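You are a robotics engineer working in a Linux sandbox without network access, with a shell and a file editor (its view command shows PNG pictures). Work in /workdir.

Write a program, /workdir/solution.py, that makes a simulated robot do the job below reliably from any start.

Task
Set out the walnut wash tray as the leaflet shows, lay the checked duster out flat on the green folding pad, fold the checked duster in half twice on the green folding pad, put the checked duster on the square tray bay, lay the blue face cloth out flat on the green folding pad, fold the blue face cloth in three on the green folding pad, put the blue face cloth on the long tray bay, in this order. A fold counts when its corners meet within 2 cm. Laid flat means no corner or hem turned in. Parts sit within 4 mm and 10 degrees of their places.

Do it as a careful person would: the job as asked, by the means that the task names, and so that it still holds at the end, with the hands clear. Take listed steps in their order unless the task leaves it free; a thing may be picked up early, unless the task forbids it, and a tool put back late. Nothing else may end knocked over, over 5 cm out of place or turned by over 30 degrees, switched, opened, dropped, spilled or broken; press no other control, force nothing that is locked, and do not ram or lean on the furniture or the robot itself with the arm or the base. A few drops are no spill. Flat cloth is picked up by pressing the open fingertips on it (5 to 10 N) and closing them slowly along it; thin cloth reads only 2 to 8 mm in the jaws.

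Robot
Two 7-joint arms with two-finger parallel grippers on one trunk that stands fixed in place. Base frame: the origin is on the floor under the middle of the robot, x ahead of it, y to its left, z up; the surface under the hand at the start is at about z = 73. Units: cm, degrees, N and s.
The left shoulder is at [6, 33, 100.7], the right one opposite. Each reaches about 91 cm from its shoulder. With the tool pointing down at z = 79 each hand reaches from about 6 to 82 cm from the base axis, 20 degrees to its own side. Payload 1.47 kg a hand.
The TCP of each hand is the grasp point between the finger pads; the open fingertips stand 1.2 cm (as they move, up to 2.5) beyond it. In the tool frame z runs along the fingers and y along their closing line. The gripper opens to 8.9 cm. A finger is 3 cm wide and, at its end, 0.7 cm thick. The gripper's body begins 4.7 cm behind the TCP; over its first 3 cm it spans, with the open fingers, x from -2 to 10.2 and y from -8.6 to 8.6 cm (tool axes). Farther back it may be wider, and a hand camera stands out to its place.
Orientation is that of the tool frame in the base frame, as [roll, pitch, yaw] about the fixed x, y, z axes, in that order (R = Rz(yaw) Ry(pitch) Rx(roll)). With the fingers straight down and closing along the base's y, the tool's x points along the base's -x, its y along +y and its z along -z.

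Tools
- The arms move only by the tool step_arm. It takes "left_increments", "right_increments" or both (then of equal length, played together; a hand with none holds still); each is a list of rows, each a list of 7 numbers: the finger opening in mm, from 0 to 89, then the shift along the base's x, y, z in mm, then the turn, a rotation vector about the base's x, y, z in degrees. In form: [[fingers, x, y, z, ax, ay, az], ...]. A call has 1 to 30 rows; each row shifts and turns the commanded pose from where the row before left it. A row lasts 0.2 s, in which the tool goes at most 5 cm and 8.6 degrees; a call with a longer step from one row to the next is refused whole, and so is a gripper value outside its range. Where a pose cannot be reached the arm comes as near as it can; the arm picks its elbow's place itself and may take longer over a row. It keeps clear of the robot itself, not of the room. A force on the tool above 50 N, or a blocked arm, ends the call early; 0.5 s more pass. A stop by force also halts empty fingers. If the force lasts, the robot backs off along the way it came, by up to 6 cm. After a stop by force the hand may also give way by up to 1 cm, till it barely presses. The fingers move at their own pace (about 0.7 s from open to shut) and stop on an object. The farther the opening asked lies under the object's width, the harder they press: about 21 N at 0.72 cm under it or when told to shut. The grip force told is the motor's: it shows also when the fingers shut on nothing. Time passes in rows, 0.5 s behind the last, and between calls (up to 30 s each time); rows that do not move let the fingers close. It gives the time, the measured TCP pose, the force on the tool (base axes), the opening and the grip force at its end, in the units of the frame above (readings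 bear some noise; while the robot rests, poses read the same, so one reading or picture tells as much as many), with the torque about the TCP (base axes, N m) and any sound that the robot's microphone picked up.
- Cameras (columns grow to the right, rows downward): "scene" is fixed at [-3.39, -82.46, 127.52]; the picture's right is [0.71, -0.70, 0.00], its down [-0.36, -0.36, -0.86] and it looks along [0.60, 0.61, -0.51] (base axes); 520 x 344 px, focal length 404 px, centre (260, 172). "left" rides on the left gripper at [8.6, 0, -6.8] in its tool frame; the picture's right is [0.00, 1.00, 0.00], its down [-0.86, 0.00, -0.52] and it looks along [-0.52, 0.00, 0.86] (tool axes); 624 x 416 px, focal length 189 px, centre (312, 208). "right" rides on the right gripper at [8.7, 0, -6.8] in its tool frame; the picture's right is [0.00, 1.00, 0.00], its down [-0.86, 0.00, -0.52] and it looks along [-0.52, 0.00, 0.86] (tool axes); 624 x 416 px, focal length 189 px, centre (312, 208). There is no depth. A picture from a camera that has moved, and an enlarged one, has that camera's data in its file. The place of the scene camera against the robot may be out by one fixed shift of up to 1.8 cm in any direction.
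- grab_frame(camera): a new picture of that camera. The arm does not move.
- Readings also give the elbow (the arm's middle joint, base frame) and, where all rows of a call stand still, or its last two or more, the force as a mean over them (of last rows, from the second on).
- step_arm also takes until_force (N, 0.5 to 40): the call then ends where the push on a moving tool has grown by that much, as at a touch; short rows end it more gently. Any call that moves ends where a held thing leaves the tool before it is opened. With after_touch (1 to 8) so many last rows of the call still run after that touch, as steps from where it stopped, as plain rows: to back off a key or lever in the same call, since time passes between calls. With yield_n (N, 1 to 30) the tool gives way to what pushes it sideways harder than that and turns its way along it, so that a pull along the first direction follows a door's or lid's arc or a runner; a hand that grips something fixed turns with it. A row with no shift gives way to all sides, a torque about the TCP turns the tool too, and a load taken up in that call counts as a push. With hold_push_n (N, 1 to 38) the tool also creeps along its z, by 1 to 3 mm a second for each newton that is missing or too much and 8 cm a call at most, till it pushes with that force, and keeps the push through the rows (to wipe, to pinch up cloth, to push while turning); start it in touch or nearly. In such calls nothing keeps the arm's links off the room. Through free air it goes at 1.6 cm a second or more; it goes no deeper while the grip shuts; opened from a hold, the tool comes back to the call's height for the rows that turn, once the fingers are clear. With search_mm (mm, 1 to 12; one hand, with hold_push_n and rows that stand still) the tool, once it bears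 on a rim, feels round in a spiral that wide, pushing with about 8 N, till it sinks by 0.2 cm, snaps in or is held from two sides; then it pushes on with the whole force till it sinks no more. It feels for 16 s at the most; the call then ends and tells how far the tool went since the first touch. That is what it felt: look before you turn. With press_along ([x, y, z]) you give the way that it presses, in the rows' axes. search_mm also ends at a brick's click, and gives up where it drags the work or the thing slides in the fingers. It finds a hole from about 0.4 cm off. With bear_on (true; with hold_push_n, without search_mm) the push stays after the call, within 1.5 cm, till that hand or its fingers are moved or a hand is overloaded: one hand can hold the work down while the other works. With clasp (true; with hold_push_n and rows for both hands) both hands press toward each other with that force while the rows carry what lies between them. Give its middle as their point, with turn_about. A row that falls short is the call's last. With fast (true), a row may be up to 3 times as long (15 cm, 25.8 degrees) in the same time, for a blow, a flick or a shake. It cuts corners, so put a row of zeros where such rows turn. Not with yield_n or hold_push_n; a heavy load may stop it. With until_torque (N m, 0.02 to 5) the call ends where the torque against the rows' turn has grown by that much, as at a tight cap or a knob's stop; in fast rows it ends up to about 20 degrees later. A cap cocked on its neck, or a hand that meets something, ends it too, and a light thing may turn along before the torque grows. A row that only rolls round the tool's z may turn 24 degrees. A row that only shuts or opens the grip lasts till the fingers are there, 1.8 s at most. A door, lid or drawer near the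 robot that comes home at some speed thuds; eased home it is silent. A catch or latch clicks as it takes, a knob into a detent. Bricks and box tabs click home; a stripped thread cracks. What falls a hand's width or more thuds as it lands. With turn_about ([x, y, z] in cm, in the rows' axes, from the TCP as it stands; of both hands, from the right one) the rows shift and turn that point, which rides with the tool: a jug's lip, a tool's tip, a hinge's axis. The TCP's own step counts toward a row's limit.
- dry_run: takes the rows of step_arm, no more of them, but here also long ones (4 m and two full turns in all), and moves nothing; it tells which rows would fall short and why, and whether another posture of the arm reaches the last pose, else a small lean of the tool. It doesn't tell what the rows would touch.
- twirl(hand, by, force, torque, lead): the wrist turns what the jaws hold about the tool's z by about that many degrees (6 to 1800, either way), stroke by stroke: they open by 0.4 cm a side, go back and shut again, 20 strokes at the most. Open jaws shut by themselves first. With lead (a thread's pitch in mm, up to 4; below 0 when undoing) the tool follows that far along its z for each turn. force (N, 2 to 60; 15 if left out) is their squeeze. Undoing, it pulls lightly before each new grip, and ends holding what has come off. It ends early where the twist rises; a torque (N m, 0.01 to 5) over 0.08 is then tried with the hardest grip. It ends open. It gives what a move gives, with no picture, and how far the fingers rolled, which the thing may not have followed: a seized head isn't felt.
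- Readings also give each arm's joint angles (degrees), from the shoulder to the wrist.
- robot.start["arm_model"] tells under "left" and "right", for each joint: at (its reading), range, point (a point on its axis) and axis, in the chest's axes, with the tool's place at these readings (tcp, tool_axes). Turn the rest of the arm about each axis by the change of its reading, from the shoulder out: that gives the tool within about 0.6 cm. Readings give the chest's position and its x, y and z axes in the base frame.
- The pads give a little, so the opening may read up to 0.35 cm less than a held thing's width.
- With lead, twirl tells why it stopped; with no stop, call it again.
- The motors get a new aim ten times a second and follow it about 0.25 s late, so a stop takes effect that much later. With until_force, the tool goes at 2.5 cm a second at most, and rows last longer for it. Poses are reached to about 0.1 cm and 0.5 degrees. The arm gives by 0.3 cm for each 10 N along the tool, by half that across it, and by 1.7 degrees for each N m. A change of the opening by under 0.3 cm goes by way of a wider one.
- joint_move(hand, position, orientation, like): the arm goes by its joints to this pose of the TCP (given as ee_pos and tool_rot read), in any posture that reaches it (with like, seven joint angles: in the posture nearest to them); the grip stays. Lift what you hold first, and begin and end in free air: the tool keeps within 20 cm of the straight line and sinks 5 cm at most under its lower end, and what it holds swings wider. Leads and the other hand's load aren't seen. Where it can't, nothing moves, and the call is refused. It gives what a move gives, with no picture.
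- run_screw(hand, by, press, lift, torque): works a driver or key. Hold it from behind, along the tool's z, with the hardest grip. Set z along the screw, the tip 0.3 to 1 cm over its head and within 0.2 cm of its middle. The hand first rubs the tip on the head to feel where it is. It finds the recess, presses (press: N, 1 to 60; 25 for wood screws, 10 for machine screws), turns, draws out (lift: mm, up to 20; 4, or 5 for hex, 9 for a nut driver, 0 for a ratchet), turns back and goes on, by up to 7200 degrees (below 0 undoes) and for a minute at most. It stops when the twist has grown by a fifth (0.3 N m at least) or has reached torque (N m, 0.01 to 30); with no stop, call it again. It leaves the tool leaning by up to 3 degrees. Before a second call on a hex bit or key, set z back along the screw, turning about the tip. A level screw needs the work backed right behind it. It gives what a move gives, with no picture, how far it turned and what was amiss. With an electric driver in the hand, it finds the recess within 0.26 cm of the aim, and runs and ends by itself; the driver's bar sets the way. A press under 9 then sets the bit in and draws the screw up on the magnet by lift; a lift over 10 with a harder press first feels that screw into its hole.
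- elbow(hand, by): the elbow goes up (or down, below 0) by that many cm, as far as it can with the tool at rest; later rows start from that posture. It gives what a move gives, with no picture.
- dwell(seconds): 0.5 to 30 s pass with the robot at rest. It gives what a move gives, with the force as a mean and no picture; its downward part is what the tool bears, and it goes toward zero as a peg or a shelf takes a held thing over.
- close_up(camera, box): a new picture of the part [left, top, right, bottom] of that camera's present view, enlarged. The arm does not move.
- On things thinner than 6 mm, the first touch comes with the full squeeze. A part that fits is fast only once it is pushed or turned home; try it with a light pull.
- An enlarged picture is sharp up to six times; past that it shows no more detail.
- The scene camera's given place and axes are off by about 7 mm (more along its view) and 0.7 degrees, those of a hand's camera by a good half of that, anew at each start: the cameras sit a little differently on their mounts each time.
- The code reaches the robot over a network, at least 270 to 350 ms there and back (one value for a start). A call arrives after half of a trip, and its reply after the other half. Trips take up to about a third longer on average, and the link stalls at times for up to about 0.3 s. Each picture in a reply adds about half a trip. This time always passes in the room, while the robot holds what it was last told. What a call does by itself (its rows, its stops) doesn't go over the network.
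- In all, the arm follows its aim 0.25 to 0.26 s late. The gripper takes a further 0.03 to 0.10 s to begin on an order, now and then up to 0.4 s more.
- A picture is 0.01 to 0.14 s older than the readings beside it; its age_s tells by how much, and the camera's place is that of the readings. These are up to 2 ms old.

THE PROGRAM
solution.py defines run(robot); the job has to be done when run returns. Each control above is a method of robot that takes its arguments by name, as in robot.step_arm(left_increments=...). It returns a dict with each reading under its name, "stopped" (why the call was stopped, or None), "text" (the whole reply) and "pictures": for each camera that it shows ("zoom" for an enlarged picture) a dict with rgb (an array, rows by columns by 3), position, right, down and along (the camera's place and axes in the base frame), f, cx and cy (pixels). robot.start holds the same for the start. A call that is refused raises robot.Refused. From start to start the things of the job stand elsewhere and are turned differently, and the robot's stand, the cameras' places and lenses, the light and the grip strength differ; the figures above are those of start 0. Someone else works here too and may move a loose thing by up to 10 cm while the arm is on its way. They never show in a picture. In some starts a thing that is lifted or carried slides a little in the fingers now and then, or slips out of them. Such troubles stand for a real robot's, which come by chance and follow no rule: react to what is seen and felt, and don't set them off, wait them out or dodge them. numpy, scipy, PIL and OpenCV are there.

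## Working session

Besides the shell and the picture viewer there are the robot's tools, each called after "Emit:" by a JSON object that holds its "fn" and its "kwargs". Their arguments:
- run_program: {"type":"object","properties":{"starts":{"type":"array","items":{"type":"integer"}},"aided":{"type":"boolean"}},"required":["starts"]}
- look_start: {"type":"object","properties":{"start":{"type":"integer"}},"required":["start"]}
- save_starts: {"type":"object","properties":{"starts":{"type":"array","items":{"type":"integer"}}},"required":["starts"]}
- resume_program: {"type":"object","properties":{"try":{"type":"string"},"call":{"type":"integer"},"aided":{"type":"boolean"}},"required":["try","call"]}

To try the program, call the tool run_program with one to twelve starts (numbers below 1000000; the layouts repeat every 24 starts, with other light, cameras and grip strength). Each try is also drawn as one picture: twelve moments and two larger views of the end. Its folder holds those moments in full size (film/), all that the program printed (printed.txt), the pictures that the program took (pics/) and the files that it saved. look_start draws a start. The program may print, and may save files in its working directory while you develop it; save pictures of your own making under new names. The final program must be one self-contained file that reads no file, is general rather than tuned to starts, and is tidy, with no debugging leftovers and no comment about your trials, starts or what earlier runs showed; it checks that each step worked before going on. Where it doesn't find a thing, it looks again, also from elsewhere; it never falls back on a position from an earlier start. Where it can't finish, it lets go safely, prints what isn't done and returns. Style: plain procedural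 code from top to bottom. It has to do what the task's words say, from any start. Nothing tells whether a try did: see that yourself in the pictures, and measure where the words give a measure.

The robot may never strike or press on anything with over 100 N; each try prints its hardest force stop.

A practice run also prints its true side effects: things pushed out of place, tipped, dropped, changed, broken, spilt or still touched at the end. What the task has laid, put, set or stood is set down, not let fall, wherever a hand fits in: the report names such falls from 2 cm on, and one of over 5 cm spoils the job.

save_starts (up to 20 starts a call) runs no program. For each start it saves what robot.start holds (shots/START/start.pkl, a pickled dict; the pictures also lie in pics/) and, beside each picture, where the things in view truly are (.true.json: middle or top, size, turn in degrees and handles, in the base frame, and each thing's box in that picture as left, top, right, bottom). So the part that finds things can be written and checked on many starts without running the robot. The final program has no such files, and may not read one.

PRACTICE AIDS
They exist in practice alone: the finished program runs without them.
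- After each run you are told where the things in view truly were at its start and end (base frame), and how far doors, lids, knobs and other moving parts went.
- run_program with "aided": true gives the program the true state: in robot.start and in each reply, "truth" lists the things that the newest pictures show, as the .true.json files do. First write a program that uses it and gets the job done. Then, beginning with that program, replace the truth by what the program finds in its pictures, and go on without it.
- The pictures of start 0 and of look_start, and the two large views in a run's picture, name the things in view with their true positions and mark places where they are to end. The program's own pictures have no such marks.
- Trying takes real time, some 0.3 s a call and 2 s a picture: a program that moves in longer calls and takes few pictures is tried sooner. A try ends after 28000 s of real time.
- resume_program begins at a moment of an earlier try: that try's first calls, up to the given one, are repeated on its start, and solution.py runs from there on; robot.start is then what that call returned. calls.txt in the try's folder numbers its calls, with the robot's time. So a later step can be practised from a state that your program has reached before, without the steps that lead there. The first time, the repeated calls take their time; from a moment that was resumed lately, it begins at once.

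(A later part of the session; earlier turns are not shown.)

```bash
cd /workdir && ls && wc -l src/*.py solution.py && cat dev/build.sh && cat src/a_base.py
```

```text
dev
pics
runs
shots
solution.py
src
src_v14
src_v15
src_v16
src_v17
src_v18
src_v19
src_v20
src_v21
src_v22
src_v23
src_v24
src_v25
start0
   470 src/a_base.py
   562 src/b_tray.py
   752 src/c_cloth.py
    90 src/d_job.py
   116 src/x_exp1.py
    16 src/x_exp10.py
    53 src/x_exp11.py
    50 src/x_exp12.py
    39 src/x_exp2.py
    39 src/x_exp3.py
    48 src/x_exp4.py
    44 src/x_exp5.py
    54 src/x_exp6.py
    48 src/x_exp7.py
    56 src/x_exp8.py
    44 src/x_exp9.py
     8 src/x_grip.py
    23 src/x_head.py
    25 src/x_noise.py
    11 src/x_tray.py
    18 src/y_dev.py
  1892 solution.py
  4458 total
cd /workdir; cat src/a_base.py src/b_tray.py src/c_cloth.py src/d_job.py src/y_dev.py > solution.py; python3 dev/undef.py
import itertools
import math
import re
from collections import Counter, namedtuple
import time, pickle  # DEV

import cv2
import numpy as np
from scipy.ndimage import gaussian_filter1d, map_coordinates
from scipy.optimize import least_squares
from scipy.spatial.transform import Rotation

# Lengths are in cm, angles in degrees, jaw openings in mm.
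HANDS = ('left', 'right')
SIDE = {'left': 1, 'right': -1}
OTHER = {'left': 'right', 'right': 'left'}
OUTWARD = {'left': 270, 'right': 90}        # yaw at which a hand's camera is on its outer side
FINGERS_DOWN = np.diag([-1.0, 1.0, -1.0])
CAMERA_PLACE = np.array([8.6, 0.0, -6.8])   # in the tool frame
TIP = 2.5                                   # the fingertips stand this far beyond the TCP
SHORTEST, LONGEST = 19.0, 62.5              # the arm's stretch from shoulder to wrist
TABLE_Z = 73.0
PAD_Z = 73.3
PAD_HALF = 17.0
PAD_COLOUR = np.array([72.0, 88.0, 80.0])   # every picture is balanced so that the pad has this colour
UP = np.array([0.0, 0.0, 1.0])
AHEAD, LEFT = np.eye(2)

state = {}


class Trouble(Exception):
    """A step did not work."""


MISHAPS = Trouble, ValueError, IndexError   # the last two come from pictures that make no sense


def log(*a):  # DEV
    if a[0] == 'TROUBLE' and not isinstance(a[1], Trouble): import traceback; a = (*a, 'BUG', traceback.format_exc()[-700:].replace('\n', '|'))  # DEV
    open('log.txt', 'a').write(f"{state['reading']['clock']:.0f}s #{state['npic']} " + ' '.join(str(np.round(x, 2).tolist()) if isinstance(x, (np.ndarray, float)) else str(x) for x in a) + '\n')  # DEV
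def tell(tag):  # DEV
    r = state['reading']; log(f"[{tag}] rt={time.time()-state['t0']:.0f} L{r['left_ee_pos']} w{r['left_width']} R{r['right_ee_pos']} w{r['right_width']}")  # DEV
def truth(name):  # DEV
    t = state.get('truth', {}).get(name); return np.array([*t['centre'], t['yaw'], t['tilt']]) if t and 'centre' in t else np.zeros(5)  # DEV
# ---------------------------------------------------------------- geometry

def unit(v):
    return np.asarray(v, float) / max(np.linalg.norm(v), 1e-9)


def norm(v):
    return float(np.linalg.norm(v))


def cross(a, b):
    return a[..., 0] * b[..., 1] - a[..., 1] * b[..., 0]


def left_of(v):
    return np.array([-v[1], v[0]])


def heading(v):
    return math.degrees(math.atan2(v[1], v[0]))


def direction(angle):
    return np.array([math.cos(math.radians(angle)), math.sin(math.radians(angle))])


def at(xy, z):
    return np.array([xy[0], xy[1], z], float)


def nearest_turn(angle, to, period):
    return to + (angle - to + period / 2) % period - period / 2


# ---------------------------------------------------------------- moving the arms
# An attitude is (yaw, lean x, lean y): the tool is turned by the yaw, which is counted on
# through the wrist's range, and its fingertips are then swung towards the lean's direction.

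def tool_axes(attitude):
    lean = Rotation.from_rotvec([attitude[2], -attitude[1], 0], degrees=True)
    return (lean * Rotation.from_euler('z', attitude[0], degrees=True)).as_matrix() @ FINGERS_DOWN


def keep(reply):  # DEV
    state['replies'].append({k: v for k, v in reply.items() if k != 'pictures'})  # DEV
    state.setdefault('truth', {}).update({t['name']: t for t in reply.get('truth') or []})  # DEV
    state['npic'] += len(reply.get('pictures') or {})  # DEV
def call(control, **arguments):
    """Calls one of the robot's controls and keeps its readings."""
    try:
        reply = getattr(state['robot'], control)(**arguments)
    except state['robot'].Refused as refusal:
        raise Trouble(str(refusal))
    if 'left_ee_pos' in reply:
        state['reading'] = reply
    keep(reply)  # DEV
    return reply


def place(hand):
    return np.array(state['reading'][hand + '_ee_pos'], float)


def axes(hand):
    return Rotation.from_euler('xyz', state['reading'][hand + '_tool_rot'], degrees=True).as_matrix()


def jaws(hand):
    return state['reading'][hand + '_width']


def bearing(hand, point):
    return heading(np.asarray(point)[:2] - state['shoulder'][hand][:2])


def attitude_of(hand):
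    """The measured attitude, with the yaw that the wrist's last joint tells."""
    fingers = axes(hand)[:, 2]
    lean = unit(fingers[:2]) * math.degrees(math.acos(np.clip(-fingers[2], -1, 1)))
    turned = Rotation.from_rotvec([-lean[1], lean[0], 0], degrees=True).as_matrix() @ axes(hand) @ FINGERS_DOWN
    wrist = bearing(hand, place(hand)) + 180 + SIDE[hand] * state['reading'][hand + '_joint angles'][6]
    return np.array([nearest_turn(heading(turned[:, 0]), wrist, 360), *lean])


def begin(robot):
    state.clear()
    state.update(robot=robot, reading=robot.start)
    state.update(t0=time.time(), replies=[], npic=0); keep(robot.start)  # DEV
    model, chest = robot.start['arm_model'], np.array(robot.start['chest position'])
    state['shoulder'] = {hand: chest + model[hand]['point'][0] for hand in HANDS}
    state['attitude'] = {hand: attitude_of(hand) for hand in HANDS}
    state['grip'] = {hand: 89 for hand in HANDS}
    state['aim'] = {hand: place(hand) for hand in HANDS}
    state['mount'] = {hand: np.zeros(7) for hand in HANDS}
    state['gain'] = {hand: np.ones(3) for hand in HANDS}


def stretch(hand, point, attitude):
    """How far the wrist is from the shoulder."""
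    fingers = tool_axes(attitude)[:, 2]
    wrist = np.asarray(point) - 24.7 * fingers - state['shoulder'][hand]
    along = wrist @ fingers
    return math.hypot(along, norm(wrist - along * fingers) - 7.6)


def in_reach(hand, point, attitude):
    return SHORTEST < stretch(hand, point, attitude) < LONGEST


def in_range(hand, point, yaw):
    """Whether the wrist can be turned to the yaw there."""
    return abs(yaw - bearing(hand, point) - 180) < 165


def leaned_to_reach(hand, point, attitude):
    """The attitude, leaned away from the shoulder or towards it as far as the point needs."""
    away = np.r_[0, direction(bearing(hand, point))] * (1 if stretch(hand, point, attitude) > 40 else -1)
    for lean in range(0, 80, 2):
        if in_reach(hand, point, attitude + lean * away):
            return attitude + lean * away
    return attitude


def goal(point=None, yaw=None, lean=None, grip=None):
    """Where a hand is to go; what is left out stays as it is."""
    return point, yaw, lean, grip


def waypoints(legs, hands):
    """One pose and opening for each row. A leg maps hands to goals, and may give
    'step' (cm a row), 'rows' (the least number) and 'ease' (the jaws move along with the rows)."""
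    now = {h: np.r_[aim(h), state['attitude'][h], state['grip'][h]] for h in hands}
    points = []
    for leg in legs:
        ends, count = {}, leg.get('rows', 1)
        for h in hands:
            end = now[h].copy()
            for part, value in zip((slice(0, 3), 3, slice(4, 6), 6), leg.get(h, goal())):
                if value is not None:
                    end[part] = value
            end[3:6] = leaned_to_reach(h, end[:3], end[3:6])
            turn = norm(end[3:6] - now[h][3:6])
            count = max(count, math.ceil(norm(end[:3] - now[h][:3]) / leg.get('step', 4.5)), math.ceil(turn / 8))
            ends[h] = end
        for i in range(1, count + 1):
            points.append({h: now[h] + (ends[h] - now[h]) * i / count for h in hands})
            if not leg.get('ease'):
                for h in hands:
                    points[-1][h][6] = ends[h][6]
        now = ends
    return points


def aim(hand):
    """The commanded place, which the measured one scatters about by a millimetre."""
    off = state['aim'][hand] - place(hand)
    return place(hand) + 0.7 * off * (abs(off) < 0.25)


def increments(points, hands):
    """The rows that lead through the waypoints, and the waypoint that each row belongs to."""
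    now = {h: (aim(h), axes(h)) for h in hands}
    rows, owners = {h: [] for h in hands}, []
    for i, point in enumerate(points):
        steps = {}
        for h in hands:
            after = point[h][:3], tool_axes(point[h][3:6])
            turn = Rotation.from_matrix(after[1] @ now[h][1].T).as_rotvec(degrees=True)
            steps[h], now[h] = np.r_[10 * (after[0] - now[h][0]), turn], after
        parts = max(1, *(math.ceil(max(norm(s[:3]) / 49.5, norm(s[3:]) / 8.55)) for s in steps.values()))
        for h in hands:
            rows[h] += [[float(np.clip(point[h][6], 0, 89)), *(steps[h] / parts).tolist()]] * parts
        owners += [i] * parts
    return {h + '_increments': rows[h][:30] for h in hands}, owners[:31]


def move(*legs, **options):
    """Runs the legs. Returns True if a touch that was asked for ended them."""
    hands = [h for h in HANDS if any(h in leg for leg in legs)]
    points = waypoints(legs, hands)
    while points:
        rows, owners = increments(points, hands)
        reply = call('step_arm', **rows, **options)
        early = re.search(r'row (\d+)', reply['text'])
        done = min(int(early.group(1)) if early else 30, len(owners))
        last = points[owners[done - 1]]
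        for h in hands:
            state['aim'][h], state['attitude'][h], state['grip'][h] = last[h][:3], last[h][3:6], last[h][6]
        stopped = reply['stopped']
        if early and not stopped: log('early', reply['text'][early.start():][:90].split('\n')[0])  # DEV
        if stopped and ('as was asked' in stopped or 'it sank' in stopped):
            return True
        if stopped and ('held' in state or 'left the tool' not in stopped):
            for h in hands:
                state['attitude'][h] = attitude_of(h)
            raise Trouble(stopped)
        points = points[owners[done - 1] + 1:] if early or done == len(owners) else points[owners[done]:]
    if 'hold_push_n' not in options:
        for h in hands:
            off = Rotation.from_matrix(axes(h) @ tool_axes(last[h][3:6]).T).magnitude()
            if norm(place(h) - last[h][:3]) > 2 or math.degrees(off) > 8:
                state['attitude'][h] = attitude_of(h)
                log('short', h, last[h], place(h), state['attitude'][h], state['reading'][h + '_joint angles'])  # DEV
                raise Trouble('the %s hand did not get there' % h)
    return False


def tidy_posture(hand, slack=40):
    """Brings the elbow up over the line from shoulder to hand, if the arm can."""
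    side, angle = SIDE[hand], bearing(hand, place(hand))
    joints = state['reading'][hand + '_joint angles']
    if abs(joints[2]) < slack and abs(joints[4]) < 90:
        return
    like = [-side * angle, 0, 0, 120, 0, 60, side * (state['attitude'][hand][0] - angle - 180)]
    try:
        call('joint_move', hand=hand, position=place(hand).tolist(), like=[float(a) for a in like],
             orientation=list(state['reading'][hand + '_tool_rot']))
    except Trouble:
        return
    state['attitude'][hand] = attitude_of(hand)
    log('tidied', hand, joints, state['reading'][hand + '_joint angles'])  # DEV


def yaw_to_close_along(hand, point, closing, prefer):
    """The yaw, within the wrist's range, at which the jaws close along that direction."""
    middle = bearing(hand, point) + 180
    yaw = nearest_turn(heading(closing) + 90, prefer, 180)
    return yaw - 180 * np.sign(yaw - middle) if abs(yaw - middle) > 168 else yaw


def park(hand):
    """A goal that keeps the hand high up and to its own side of the pad."""
    pad = state['pad']
    return goal([min(pad[0] - 5, 40), pad[1] + 33 * SIDE[hand], 104], OUTWARD[hand], (0, 0), 89)


# ---------------------------------------------------------------- cameras

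def project(pic, points):
    d = np.asarray(points, float) - pic['position']
    depth = d @ pic['along']
    return np.stack([pic['cx'] + pic['f'] * (d @ pic['right']) / depth,
                     pic['cy'] + pic['f'] * (d @ pic['down']) / depth], -1)


def rays(pic, pixels):
    pixels = np.asarray(pixels, float)
    return pic['along'] + ((pixels[..., :1] - pic['cx']) * pic['right']
                           + (pixels[..., 1:] - pic['cy']) * pic['down']) / pic['f']


def on_plane(pic, pixels, z):
    d = rays(pic, pixels)
    return (pic['position'] + d * (z - pic['position'][2]) / d[..., 2:])[..., :2]


def triangulate(pics, pixels):
    a, b = np.zeros((3, 3)), np.zeros(3)
    for pic, pixel in zip(pics, pixels):
        d = unit(rays(pic, pixel))
        across = np.eye(3) - np.outer(d, d)
        a += across
        b += across @ pic['position']
    return np.linalg.solve(a, b)


def remounted(pic, mount):
    """The picture with its camera shifted, turned and refocused by the mount's seven errors."""
    frame = np.stack([pic['right'], pic['down'], pic['along']], 1)
    right, down, along = (frame @ Rotation.from_rotvec(mount[3:6], degrees=True).as_matrix()).T
    return dict(pic, position=pic['position'] + frame @ mount[:3], right=right, down=down, along=along,
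                f=pic['f'] * (1 + mount[6] / 100))


def develop(hand, pic):
    pic = dict(pic, **{key: np.array(pic[key], float) for key in ('position', 'right', 'down', 'along')})
    pic['rgb'] = (np.asarray(pic['rgb']) * state['gain'][hand]).astype(np.float32)
    return remounted(pic, state['mount'][hand])


def picture(hand):
    return develop(hand, call('grab_frame', camera=hand)['pictures'][hand])


def close_up(hand, point, half):
    """An enlarged picture that takes in so many cm above and below the point."""
    frame = axes(hand)
    view = dict(position=place(hand) + frame @ CAMERA_PLACE, right=frame[:, 1], down=frame @ [-0.856, 0, -0.517],
                along=frame @ [-0.517, 0, 0.856], f=189.3, cx=312, cy=208)
    rows = min(half * view['f'] / ((np.asarray(point) - view['position']) @ view['along']), 207)
    size = np.array([1.5 * rows, rows])
    middle = np.clip(project(view, point), size, [624, 416] - size)
    box = [int(v) for v in np.r_[middle - size, middle + size]]
    return develop(hand, call('close_up', camera=hand, box=box)['pictures']['zoom'])


def viewpoint(point, height, yaw, tip=20):
    """A goal with the camera straight over the point; tip swings the fingers towards the camera's side."""
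    lean = -tip * direction(yaw)
    return goal(np.asarray(point) + height * UP - tool_axes([yaw, *lean]) @ CAMERA_PLACE, yaw, lean, 89)


def sample(pic, image, points):
    """The image's values where the points appear; not a number outside the picture."""
    pixels = project(pic, points) - 0.5
    return map_coordinates(image, [pixels[..., 1], pixels[..., 0]], order=1, cval=np.nan)


def hues(pic, blur=0.8):
    """How much redder and how much bluer than green each pixel is (logarithms), and its green."""
    rgb = cv2.GaussianBlur(pic['rgb'], (0, 0), blur) + 2
    return np.log(rgb[..., 0] / rgb[..., 1]), np.log(rgb[..., 2] / rgb[..., 1]), rgb[..., 1]


def patches(mask, least):
    """The connected parts of the mask that have so many pixels, largest first."""
    count, labels, stats, _ = cv2.connectedComponentsWithStats(mask.astype(np.uint8))
    order = 1 + np.argsort(-stats[1:, cv2.CC_STAT_AREA])
    return [labels == i for i in order if stats[i, cv2.CC_STAT_AREA] >= least]


def border(mask):
    lines = cv2.findContours(mask.astype(np.uint8), cv2.RETR_EXTERNAL, cv2.CHAIN_APPROX_NONE)[0]
    return max(lines, key=len)[:, 0] + 0.5


def all_pixels(pic):
    rows, columns = pic['rgb'].shape[:2]
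    return np.stack(np.meshgrid(np.arange(columns), np.arange(rows)), -1) + 0.5


# ---------------------------------------------------------------- the pad, and the cameras' mounts

def rough_pad(pic):
    """Middle and turn of the dark green square in the picture, or None."""
    red, blue, green = hues(pic, 1.5)
    bright = (green > np.percentile(green, 70)) & (pic['rgb'].max(2) < 250)
    if not bright.any():
        return None
    red, blue, green = red - np.median(red[bright]), blue - np.median(blue[bright]), green / np.median(green[bright])
    for patch in patches((abs(red + 0.27) < 0.13) & (abs(blue - 0.05) < 0.1) & (green > 0.2) & (green < 0.7), 1500):
        middle, size, turn = cv2.minAreaRect(on_plane(pic, border(patch), PAD_Z).astype(np.float32))
        if max(abs(size[0] - 2 * PAD_HALF), abs(size[1] - 2 * PAD_HALF)) < 4:
            return np.array([*middle, nearest_turn(turn, 0, 90)])
    return None


def pad_edges(pad):
    """Points along the pad's four edges, and their outward normals."""
    normals = np.repeat([direction(pad[2] + 90 * k) for k in range(4)], 40, 0)
    along = np.tile(np.linspace(-16, 16, 40), 4)[:, None]
    return pad[:2] + PAD_HALF * normals + along * normals[:, ::-1] * [-1, 1], normals


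def pad_edge_pixels(pic, pad, reach):
    """Where the pad gives way to the table near each edge point, and at which points this is seen."""
    points, normals = pad_edges(pad)
    lines = points[:, None] + normals[:, None] * np.arange(-reach, reach, 0.04)[:, None]
    lines = np.dstack([lines, np.full(lines.shape[:2], PAD_Z)])
    red, green = sample(pic, pic['rgb'][..., 0], lines), sample(pic, pic['rgb'][..., 1], lines)
    inside, outside = red[:, :3].mean(1), red[:, -3:].mean(1)
    seen = np.nonzero((green[:, :3].mean(1) > 1.1 * inside) & (inside > 25) & (outside > 1.8 * inside)
                      & (green[:, -3:].mean(1) > 0.8 * outside))[0]
    half, red, pixels = (inside + outside)[seen] / 2, red[seen], project(pic, lines[seen])
    row, i = np.arange(len(seen)), np.argmax(red > half[:, None], 1).clip(1)
    part = ((half - red[row, i - 1]) / np.maximum(red[row, i] - red[row, i - 1], 1e-3)).clip(0, 1)
    return pixels[row, i - 1] + (pixels[row, i] - pixels[row, i - 1]) * part[:, None], seen


def fit_mount(pics, pad):
    """The mount errors and the pad's place that best explain the pad's edges in the pictures."""
    fit = np.r_[np.zeros(7), pad, PAD_Z]
    for reach in (1.8, 0.9, 0.7):
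        found = [pad_edge_pixels(remounted(pic, fit[:7]), fit[7:10], reach) for pic in pics]

        def misfit(x):
            points, normals = pad_edges(x[7:10])
            gaps = [((on_plane(remounted(pic, x[:7]), pixels, x[10]) - points[seen]) * normals[seen]).sum(1)
                    for pic, (pixels, seen) in zip(pics, found)]
            return np.r_[np.concatenate(gaps) / 0.03, x[:6] / 0.5, x[6] / 2, (x[10] - PAD_Z) / 0.1]

        result = least_squares(misfit, fit, loss='soft_l1')
        fit = result.x
    log('mount', fit, [len(s) for _, s in found], float(np.median(abs(result.fun)) * 0.03))  # DEV
    if min(len(seen) for _, seen in found) < 40 or np.median(abs(result.fun)) > 3:
        raise Trouble('the edges of the pad are not clear')
    return fit[:7], fit[7:10]


def find_pad(hand):
    """Looks down on the table from several places until the pad shows."""
    for x, y in ((42, 0), (42, 15), (42, -15), (32, 0), (52, 0)):
        move({hand: viewpoint([x, y, PAD_Z], 38, OUTWARD[hand], 15)})
        pad = rough_pad(picture(hand))
        if pad is not None:
            return pad
    raise Trouble('the green pad was not found')


def calibrate(hand):
    """Balances the hand camera's colours on the pad, and finds its mount errors from three views of it."""
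    pad, side, pics = state['pad'], SIDE[hand], []
    for shift, height, yaw, tip in (((0, 3 * side), 36, OUTWARD[hand], 15), ((8, 0), 25, 180, -5),
                                    ((0, -3 * side), 32, 360 - OUTWARD[hand], 30)):
        move({hand: viewpoint(at(pad[:2] + shift, PAD_Z), height, yaw, tip)})
        pics.append(picture(hand))
    grid = np.array([at(pad[:2] + [x, y], PAD_Z) for x in range(-10, 11, 2) for y in range(-10, 11, 2)])
    gain = PAD_COLOUR / [np.nanmedian(sample(pics[0], pics[0]['rgb'][..., k], grid)) for k in range(3)]
    pics = [dict(pic, rgb=(pic['rgb'] * gain).astype(np.float32)) for pic in pics]
    state['mount'][hand], state['pad'] = fit_mount(pics, pad)
    state['gain'][hand] = gain


def get_ready():
    """Finds the pad and calibrates both hand cameras on it."""
    move({h: goal([38, 38 * SIDE[h], 104], lean=(0, 0), grip=89) for h in HANDS})
    move({h: goal(yaw=OUTWARD[h]) for h in HANDS})
    for hand in HANDS:
        tidy_posture(hand)
    state['pad'] = find_pad('left')
    for hand in HANDS:
        calibrate(hand)
        move({hand: park(hand)})
```

```bash
cd /workdir && cat src/d_job.py src/y_dev.py
```

```text
# ---------------------------------------------------------------- the job

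# heap: where from the pad it is looked for first; shortest, longest: bounds of the folded cloth's four sides,
# in rising order; rumpling: by how much its outline may be worse once it has been carried to its bay.
Folding = namedtuple('Folding', 'heap fold put bay shortest longest least_area rumpling')
FOLDINGS = {
    DUSTER: Folding((2, 26), fold_in_four, draw_into_square_bay, SQUARE_BAY, [13.0] * 4, [15.2] * 4, 183, 0.3),
    FACE_CLOTH: Folding((14, 30), fold_in_three, sling_into_long_bay, LONG_BAY, [7.3, 7.3, 22.6, 22.6], [9.2, 9.2, 27.6, 27.6], 190, 0.6),
}


def untidiness(cloth, line):
    """By how many cm the outline is worse than that of a folded cloth whose corners meet."""
    folding, quad = FOLDINGS[cloth], quadrangle(line)
    sides = np.sort(side_lengths(quad))
    return max(*(folding.shortest - sides), *(sides - folding.longest), corner_gaps(line, quad).max() - 1.3,
               (folding.least_area - area(line)) / 20)


def overhang(line, bay):
    local = placed(np.r_[0, 0, -state['tray'][2]], line - state['tray'][:2])
    return max((bay[::2] - local).max(), (local - bay[1::2]).max())


def fold_and_put_away(cloth):
    """Lays the cloth flat, folds it and puts it on its bay, and begins again when one of these comes out badly."""
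    folding, look = FOLDINGS[cloth], FOLDINGS[cloth].heap
    state['begun'] = state['reading']['clock']
    for allowance in np.arange(0, 1.5, 0.15):
        line = lay_flat(cloth, find_cloth(cloth, look))
        look = 0, 0
        try:
            log('FOLD', cloth)  # DEV
            folding.fold(cloth, line)
            line = find_cloth(cloth)
            log('FOLDED', float(untidiness(cloth, line))); scene(at(line.mean(0), 74), 9 if cloth == DUSTER else 11)  # DEV
            if untidiness(cloth, line) > allowance and time_used() < 1.1:
                continue
            find_tray()
            short = folding.put(cloth, line) or 0
            look = bay_middle(folding.bay) - state['pad'][:2]
            line = look_at(cloth, bay_middle(folding.bay), 74.2, 16)
            if line is None:
                raise Trouble('the %s is not seen on its bay' % cloth)
            untidy, outside = untidiness(cloth, line) - folding.rumpling, overhang(line, folding.bay) - 1.4
            log('PUT', float(untidy), float(outside), float(short)); move({'right': park('right')}); scene(at(line.mean(0), 74.5), 9 if cloth == DUSTER else 11)  # DEV
            if max(untidy, outside - short) < allowance or time_used() > 1.1:
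                if untidy > 0.5:
                    print('Not done: the corners of the %s do not meet' % cloth)
                if outside > 1:
                    print('Not done: the %s sticks out of its bay' % cloth)
                return
        except MISHAPS as trouble:
            log('TROUBLE', trouble)  # DEV
            put_down_anyhow()
    raise Trouble('the %s could not be folded and put away' % cloth)


def check_tray():
    """Looks whether the parts are still in their places, and sets back any that is not."""
    state.update(heaps=[], loose=[name for name in PARTS if name != DISH])
    find_tray()
    seen = survey('right', placed(state['tray'], (9, 7)), 100)[1]
    log('check', [(name.split()[0], name in seen and (state['parts'][name][:2] - placed(state['tray'], PARTS[name].place)).round(1).tolist()) for name in state['loose']])  # DEV
    state['loose'] = [name for name in state['loose']
                      if name not in seen or norm(state['parts'][name][:2] - placed(state['tray'], PARTS[name].place)) > 0.6]
    set_out_parts()


def run(robot):
    begin(robot)
    to_do = ['the wash tray', *FOLDINGS]
    try:
        get_ready()
        set_out_tray()
        to_do.pop(0)
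        tell('tray')  # DEV
        for cloth in FOLDINGS:
            fold_and_put_away(cloth)
            to_do.pop(0)
        check_tray()
    except MISHAPS as trouble:
        log('TROUBLE', trouble)  # DEV
        print('Stopped:', trouble, '- not done:', ', '.join(to_do or ['the last check of the tray']))
    except Exception:  # DEV
        import traceback; log(traceback.format_exc()[-900:])  # DEV
    lift_clear(HANDS)
    tell('end'); pickle.dump(state['replies'], open('log.pkl', 'wb'))  # DEV


def peek(hands=('left',)):
    for h in hands: close_up(h, place(h)+2*axes(h)[:,2], 4.5)


def view(half=15):
    """test only: the scene camera's view of the low hands"""
    pic=state['robot'].start['pictures']['scene']; pic={k:np.array(v,float) for k,v in pic.items() if k in('position','right','down','along','f','cx','cy')}
    low=[place(h) for h in HANDS if state['grip'][h]<5] or [place('right')]
    p=np.mean(low,0); p[2]=(p[2]+73)/2; c=project(pic,p); r=half*pic['f']/((p-pic['position'])@pic['along']); sz=np.array([1.5*r,r]); c=np.clip(c,sz,[520,344]-sz)
    call('close_up',camera='scene',box=[int(v) for v in np.r_[c-sz,c+sz]])


def scene(p,half):
    pic=state['robot'].start['pictures']['scene']; pic={k:np.array(v,float) for k,v in pic.items() if k in('position','right','down','along','f','cx','cy')}
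    c=project(pic,p); r=half*pic['f']/((p-pic['position'])@pic['along']); sz=np.array([1.5*r,r]); c=np.clip(c,sz,[520,344]-sz)
    call('close_up',camera='scene',box=[int(v) for v in np.r_[c-sz,c+sz]])
```

```bash
cd /workdir && sed -n 1,380p src/c_cloth.py
```

```text
# ---------------------------------------------------------------- seeing cloth

DUSTER, FACE_CLOTH = 'checked duster', 'blue face cloth'
CLOTH_SIZE = {DUSTER: 28.0, FACE_CLOTH: 26.0}
FLAT_SIDES = {DUSTER: (27.6, 27.8), FACE_CLOTH: (24.7, 25.7)}
CLOTH_Z = PAD_Z + 0.2
BITE = 3.2      # so much of a hem is taken between the jaws
LEAD = 1.5 * AHEAD
PATIENCE = 1200  # s


def cloth_mask(pic, cloth, where=True):
    red, blue, green = hues(pic)
    if cloth == DUSTER:
        mask = (red > 0.12) & (blue > 0.02 - 0.25 * red) & (red > blue)
    else:
        mask = (blue > 0.1) & (red < -0.1) & (red > -0.4 - 2 * blue)
    mask &= (pic['rgb'].max(2) > 35) & where
    found = patches(cv2.morphologyEx(mask.astype(np.uint8), cv2.MORPH_CLOSE, np.ones((5, 5), np.uint8)), 150)
    return found[0] if found else None


def outline(pic, cloth, z=CLOTH_Z):
    """The cloth's outline on the table, anticlockwise with a point every millimetre, or None."""
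    ground = on_plane(pic, all_pixels(pic), z) - state['pad'][:2]
    mask = cloth_mask(pic, cloth, (abs(ground[..., 0] - 3) < 28) & (abs(ground[..., 1]) < 60))
    if mask is None:
        return None
    line = gaussian_filter1d(on_plane(pic, border(mask), z), 1.0, axis=0, mode='wrap')
    if cross(line, np.roll(line, -1, 0)).sum() < 0:
        line = line[::-1]
    line = np.vstack([line, line[:1]])
    run = np.r_[0, np.cumsum(np.linalg.norm(np.diff(line, axis=0), axis=1))]
    return np.stack([np.interp(np.arange(0, run[-1], 0.1), run, line[:, k]) for k in range(2)], 1)


def area(line):
    return cross(line, np.roll(line, -1, 0)).sum() / 2


def straight_line(points):
    """A point on the best line through the points, its direction, and their scatter about it."""
    middle = points.mean(0)
    _, spread, ways = np.linalg.svd(points - middle, full_matrices=False)
    return middle, ways[0], spread[1] / math.sqrt(len(points))


def corners(line):
    """The outline's convex corners, each with a 'flaw' that is small for a true corner of the cloth."""
    count, found = len(line), []
    before, after = line - np.roll(line, 15, 0), np.roll(line, -15, 0) - line
    turn = np.degrees(np.arctan2(cross(before, after), (before * after).sum(1)))
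    for i in np.nonzero(turn > 40)[0]:
        if turn[i] < turn[(i + np.arange(-15, 16)) % count].max():
            continue
        (m0, back, r0), (m1, on, r1) = [straight_line(line[(i + way * np.arange(5, 35)) % count]) for way in (-1, 1)]
        back, on = back * np.sign(back @ (m0 - line[i])), on * np.sign(on @ (m1 - line[i]))
        if abs(cross(back, on)) < 0.3:
            continue
        point = m0 + back * cross(m1 - m0, on) / cross(back, on)
        angle = math.degrees(math.acos(back @ on))
        flaw = abs(angle - 90) / 20 + max(r0, r1) / 0.12 + norm(point - line[i]) / 0.6
        found.append(dict(index=i, point=point, back=back, on=on, angle=angle, flaw=flaw))
    return found


def quadrangle(line):
    """The four corners, anticlockwise, in which the outline's straightened sides meet."""
    box = cv2.boxPoints(cv2.minAreaRect(line.astype(np.float32))).astype(float)
    if area(box) < 0:
        box = box[::-1]
    ends = [int(np.argmin(np.linalg.norm(line - corner, axis=1))) for corner in box]
    sides = []
    for first, last in zip(ends, np.roll(ends, -1)):
        count = (last - first) % len(line)
        if count < 20:
            return box
        sides.append(straight_line(line[(first + np.arange(count // 10, count - count // 10)) % len(line)]))
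    points = []
    for (m0, d0, _), (m1, d1, _) in zip(sides[-1:] + sides[:-1], sides):
        if abs(cross(d0, d1)) < 0.5:
            return box
        points.append(m0 + d0 * cross(m1 - m0, d1) / cross(d0, d1))
    return np.array(points)


def side_lengths(quad):
    return np.linalg.norm(np.roll(quad, -1, 0) - quad, axis=1)


def corner_gaps(line, quad):
    return np.array([np.linalg.norm(line - corner, axis=1).min() for corner in quad])


def hems(quad):
    """Each side's two ends and its outward normal."""
    return [(np.array([first, last]), -left_of(unit(last - first))) for first, last in zip(quad, np.roll(quad, -1, 0))]


def hem_facing(quad, way):
    return max(hems(quad), key=lambda hem: hem[1] @ way)


def depth_in(line, point):
    return cv2.pointPolygonTest(line.astype(np.float32), (float(point[0]), float(point[1])), True)


def time_used():
    """The share that has passed of the time that is spent on bettering one cloth."""
    return (state['reading']['clock'] - state['begun']) / PATIENCE


def work_place():
    return np.array([max(state['pad'][0], 42), state['pad'][1]])


def look_at(cloth, point, z=CLOTH_Z, half=21):
    """Both hands draw back, and the cloth's outline is taken from over the point."""
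    hand = 'left' if point[1] > state['pad'][1] - 15 else 'right'
    view = viewpoint(at(point - 2 * AHEAD, PAD_Z), 15 + 1.1 * half, 180)
    move({hand: goal(at(place(hand), view[0][2])), OTHER[hand]: park(OTHER[hand])}, {hand: view})
    for h in HANDS:
        tidy_posture(h, 80)
    line = outline(close_up(hand, at(point, PAD_Z), half), cloth, z)
    if line is not None:  # DEV
        q = quadrangle(line); p = state['pad'][:2]; log('LOOK area', round(area(line)), 'sides', side_lengths(q).round(1), 'gaps', corner_gaps(line, q).round(1), 'mid', (q.mean(0) - p).round(1), 'K', [(*(k['point'] - p).round().astype(int).tolist(), round(k['angle']), round(float(k['flaw']), 1)) for k in corners(line)])  # DEV
        t = state['truth'].get(cloth)  # DEV
        if t: log('TRUE', (np.array(t['corners']) - at(p, PAD_Z)).round(1), 'top', round(t['top_z'] - PAD_Z, 1))  # DEV
    return line


def find_cloth(cloth, shift=(0, 0)):
    """The cloth's outline from straight above. It is looked for first at the shift from the pad, then all over the table."""
    for shift in (shift, (2, 26), (16, 30), (0, 0), (-4, -32), (18, 0), (4, 48)):
        point = state['pad'][:2] + shift
        for _ in range(3):
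            line = look_at(cloth, point)
            if line is None or area(line) < 40:
                break
            if abs(line - point).max() < 19:
                return line
            point = (line.min(0) + line.max(0)) / 2
        else:
            return line
    raise Trouble('the %s was not found' % cloth)


# ---------------------------------------------------------------- handling cloth

def holds_cloth(*hands):
    return all(jaws(hand) > 0.07 for hand in hands)


def tips(hand, point, height, yaw, lean=(0, 0), slant=0):
    """A goal with the fingertips so high over the point. The hand slants across its closing line as asked, or as its reach needs."""
    poses = []
    for extra in sorted(range(-56, 57, 2), key=lambda extra: abs(extra - slant)):
        attitude = np.r_[yaw, lean + extra * direction(yaw)]
        frame = tool_axes(attitude)
        poses.append((at(point, PAD_Z + height + 1.5 * abs(frame[2, 0])) - TIP * frame[:, 2], attitude))
        if stretch(hand, *poses[-1]) < LONGEST:
            break
    tcp, attitude = min(poses, key=lambda pose: stretch(hand, *pose))
    return goal(tcp, yaw, attitude[1:])


def with_grip(goals, grip):
    return {hand: (*rest, grip) for hand, (*rest, _) in goals.items()}


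def shifted(shift, hands=HANDS):
    return {hand: goal(aim(hand) + shift) for hand in hands}


def approach(pose, opening):
    """Brings the fingertips just over the cloth. pose(height) gives the hands' goals. If two hands must turn far, the left goes first."""
    high = with_grip(pose(17), opening)
    for hand in HANDS:
        if hand not in high and state['grip'][hand] > 5 and norm(place(hand) - park(hand)[0]) > 5:
            move({hand: park(hand)})
    if len(high) > 1 and sum(abs(high[h][1] - OUTWARD[h]) for h in HANDS) > 60:
        move({**high, 'right': goal([high['right'][0][0], *place('right')[1:]], min(high['right'][1], 270))})
    else:
        move(high)
    for hand in high:
        tidy_posture(hand)
    move(high, pose(7), pose(0.7))


def scooping(goals, opening, outward, depth):
    """The goals for jaws that are open at an edge, whose outward normal is given for each hand: the inner finger stands
    at the goal, on cloth that is so deep, and the hand is tipped so that the outer finger scrapes the pad."""
    tilt = math.asin(min(10 * depth / max(opening, 1), 0.15))
    return {h: goal(point + at(outward[h] * (opening / 20 + TIP * math.sin(tilt)), TIP * (math.cos(tilt) - 1)),
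                    yaw, lean - math.degrees(tilt) * outward[h], opening) for h, (point, yaw, lean, _) in goals.items() if h in outward}


def pinch(pose, opening, outward=None, depth=0, push=7):
    """Presses the open fingertips on the cloth and closes them along it; a hand that catches nothing tries again.
    At an edge the inner finger stays put, while the outer one sweeps in."""
    hands = list(pose(0))
    for wider, push in ((0, push), (7, 9), (14, 9)):
        sweep = {h: outward[h] if outward and (depth or not wider) else np.zeros(2) for h in hands}
        approach(lambda height: scooping(pose(height), opening + wider, sweep, depth), opening + wider)
        gaps = np.linspace(opening + wider, 0, int((opening + wider) / 3.4) + 1)[1:]
        move({**shifted(0, hands), 'rows': 3}, *[scooping(pose(0.7), gap, sweep, depth) for gap in gaps], {'rows': 1}, hold_push_n=push)
        tell('pinched')  # DEV
        hands = [h for h in hands if not holds_cloth(h)]
        if not hands:
            return
        log('MISS', hands)  # DEV
        move(shifted(2 * UP, hands))
    raise Trouble('the cloth was not caught')


def splay_for(span):
    """How far each of two hands has to lean outward when their fingertips are so close."""
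    return 2.9 * (15 + 5 * any(flip % 360 for flip in state['flip'].values()) - span)


def abreast(middle, height, span, angle=90, lean=(0, 0), splay=0):
    """Goals for both hands side by side, the left hand at that angle from the right one; with no span, for the right alone."""
    way, splay = direction(angle), max(splay, splay_for(span)) if span else 0
    return {h: tips(h, middle + SIDE[h] * span / 2 * way, height, OUTWARD[h] + angle - 90 + state['flip'][h],
                    np.asarray(lean) - SIDE[h] * splay * way) for h in (HANDS if span else ['right'])}


def stand_abreast(ends, prefer=90, flip=360):
    """The middle, span and angle for a hand at each end. A wrist that is short of range is turned on by the flip."""
    middle, span, angle = np.mean(ends, 0), norm(ends[1] - ends[0]), nearest_turn(heading(ends[1] - ends[0]), prefer, 180)
    state['flip'] = {}
    for h in HANDS:
        point, yaw = middle + SIDE[h] * span / 2 * direction(angle), OUTWARD[h] + angle - 90
        state['flip'][h] = next((-SIDE[h] * by for by in (0, flip) if in_range(h, point, yaw - SIDE[h] * by)), -SIDE[h] * 180)
    return middle, span, angle


def draw_down(pose, end, ahead, hang, drag=3):
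    """Legs that lay hanging cloth down by drawing it along. pose(place, height) gives the hands' goals."""
    return [pose(end - (hang + drag + 2) * ahead, hang + 4), {**pose(end - (hang + drag) * ahead, hang + 0.5), 'step': 2.5},
            {**pose(end - 2 * ahead, 2.5), 'step': 3}]


def let_go(hands, ahead, opening=45):
    """Opens the jaws while the hands go on a little, so that the rear fingers leave the cloth in place, and lifts them."""
    move({**with_grip(shifted(at(ahead * opening / 25, 0), hands), opening), 'rows': 5, 'ease': True},
         shifted(at(ahead * opening / 25, 9), hands))


def shake(hands):
    move(*[shifted(at(shift * AHEAD, 0), hands) for shift in (2.2, -2.2, 2.2, -2.2, 0)], {'rows': 5})


def shake_out(hand):
    """Jerks the hand up and down and to and fro, to loosen a tangle."""
    jerks = [(0, -100), (0, 100)] * 2 + [(60, 0), (-120, 0), (120, 0), (-120, 0), (60, 0)] + [(0, 0)] * 8
    call('step_arm', fast=True, **{hand + '_increments': [[0, x, 0, z, 0, 0, 0] for x, z in jerks]})


def draw_taut():
    """The hands go apart until the hem between them is straight. Returns the span at which to hold it."""
    if not holds_cloth(*HANDS):
        raise Trouble('a corner slipped')
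    move({**{h: goal(place(h) + [0, 4 * SIDE[h], 0]) for h in HANDS}, 'rows': 13}, until_force=2.5)
    tell('taut')  # DEV
    return norm(place('left') - place('right')) - 0.6


def move_anyhow(*legs):
    try:
        move(*legs)
    except Trouble:
        pass


def lift_clear(hands):
    move_anyhow({**{h: goal(grip=89 if place(h)[2] > 82 else 35) for h in hands}, 'rows': 4})
    move_anyhow({h: goal(at(place(h), max(place(h)[2], 90))) for h in hands})
    for hand in hands:
        move_anyhow({hand: park(hand)})
        tidy_posture(hand)


def put_down_anyhow():
    """After a mishap: lowers whatever cloth is held, onto the pad if it hangs high, lets go and lifts the hands clear."""
    holders = [h for h in HANDS if state['grip'][h] < 5 and holds_cloth(h)]
    if any(place(h)[2] > 86 for h in holders):
        if len(holders) == 1:
            lift_clear([OTHER[holders[0]]])
        middle, span = work_place(), 20 * (len(holders) - 1)
        move_anyhow({h: goal(at(place(h), max(place(h)[2], 104))) for h in holders},
                    *[{h: tips(h, middle + [x, SIDE[h] * span / 2], height, OUTWARD[h]) for h in holders} for x, height in ((-10, 28), (8, 2))])
    if holders:
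        move_anyhow({h: goal(at(place(h), min(place(h)[2], 78.5))) for h in holders})
    lift_clear(HANDS)


# ---------------------------------------------------------------- laying cloth out flat

def hanging_place():
    return np.array([min(state['pad'][0] - 3, 42), state['pad'][1], 122.0])


def inward(hand, lean):
    return 0, -SIDE[hand] * lean


def against_tray(line):
    return line[:, 1].min() < state['tray'][1] + TRAY_HALF + 1.7


def spot_clear_of_walls(line):
    """Where a cloth in or against the tray can be pinched without catching a wall or meeting a part."""
    spots = [placed(state['tray'], (x, y)) for y in range(-10, 34) for x in range(-12, -3 if y < 24 else 16)
             if min(abs(y - wall) for wall in (SQUARE_BAY[2], TRAY_HALF)) > 4.5]
    return max(spots, key=lambda spot: depth_in(line, spot))


def pick_up_heap(line):
    """A hand takes the heap, if it can near its outermost lobe, and holds it up over the pad. Returns that hand."""
    pad, hand = state['pad'][:2], 'left' if line[:, 1].mean() > state['pad'][1] - 15 else 'right'
    reach = np.linalg.norm(line - line.mean(0), axis=1) - 100 * (line[:, 0] < max(pad[0] - PAD_HALF, 27))
    lobe = line[np.argmax(reach)]
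    way = unit(line[np.linalg.norm(line - lobe, axis=1) < 6].mean(0) - lobe)
    spot, opening = lobe + 4 * way, 60
    yaw = yaw_to_close_along(hand, spot, left_of(way), 180 + 45 * SIDE[hand])
    if spot[1] < state['tray'][1] + TRAY_HALF + 8:
        spot, opening, yaw = spot_clear_of_walls(line), 45, 180
    pinch(lambda height: {hand: tips(hand, spot, height, yaw)}, opening)
    move({hand: goal(at(spot, 104 if hand == 'left' else 114))}, {hand: goal(hanging_place(), OUTWARD[hand], inward(hand, 35))})
    shake_out(hand)
    return hand


def lowest_pixel(pic, cloth, top):
    """The lowest point in the picture of the cloth that hangs from the top."""
    ray = rays(pic, all_pixels(pic))
    mask = cloth_mask(pic, cloth, abs(pic['position'][0] + ray[..., 0] * (top[1] - pic['position'][1]) / ray[..., 1] - top[0]) < 16)
    if mask is None:
        raise Trouble('the hanging cloth is not seen')
    slope = ray[mask, 2] / np.abs(ray[mask, 1])
    return all_pixels(pic)[mask][slope < slope.min() + 1.5 / pic['f']].mean(0)


def take_lowest_point(hand, cloth, deeper):
    """The hand takes the lowest point of the cloth that hangs from the other. Returns the hanging length."""
    side, top = SIDE[hand], place(OTHER[hand])
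    attitude = OUTWARD[hand], inward(hand, 70)
    move({hand: goal([top[0], top[1] + 22 * side, 98], *attitude, 89)})
    pic = picture(hand)
    ray = rays(pic, lowest_pixel(pic, cloth, top))
    height = max(pic['position'][2] + ray[2] * (top[1] - pic['position'][1]) / ray[1] + 5.5, 91)
    pics = []
    for shift in (-7, 7):
        move({hand: goal([top[0] + shift, top[1] + 15 * side, height])})
        pics.append(picture(hand))
    tip = triangulate(pics, [lowest_pixel(pic, cloth, top) for pic in pics])
    log('tip', tip, 'len', norm(tip - top))  # DEV
    if norm((tip - top)[:2]) > 16 or not 9 < top[2] - tip[2] < 42:
        raise Trouble('the lowest point of the cloth is not clear')
    fingers = axes(hand)[:, 2]
    spot = tip + (0.7 + 0.6 * deeper) * UP + (deeper - 0.5) * fingers
    move({hand: goal(spot - 8 * fingers, grip=80)}, {hand: goal(spot), 'step': 3}, {hand: goal(grip=0), 'rows': 5})
    tell('took')  # DEV
    return norm(tip - top)


def hand_over(hand):
    """The hand that holds the low end goes up, while the other comes down and, unless that end has slipped, lets go.
    Returns the hand that is then free."""
    giver, start, top = OTHER[hand], place(hand), hanging_place()
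    span, legs = 0.85 * norm(start - place(giver)), []
    for part, angle in ((0.5, 55), (1, 110)):
        point = start + (top - start) * part
        apart = span * np.array([0, SIDE[giver] * math.sin(math.radians(angle)), math.cos(math.radians(angle))])
        legs.append({hand: goal(point, lean=inward(hand, 70 - 35 * part)), 'step': 4,
                     giver: goal(point + apart, lean=inward(giver, 35))})
    move(*legs)
```

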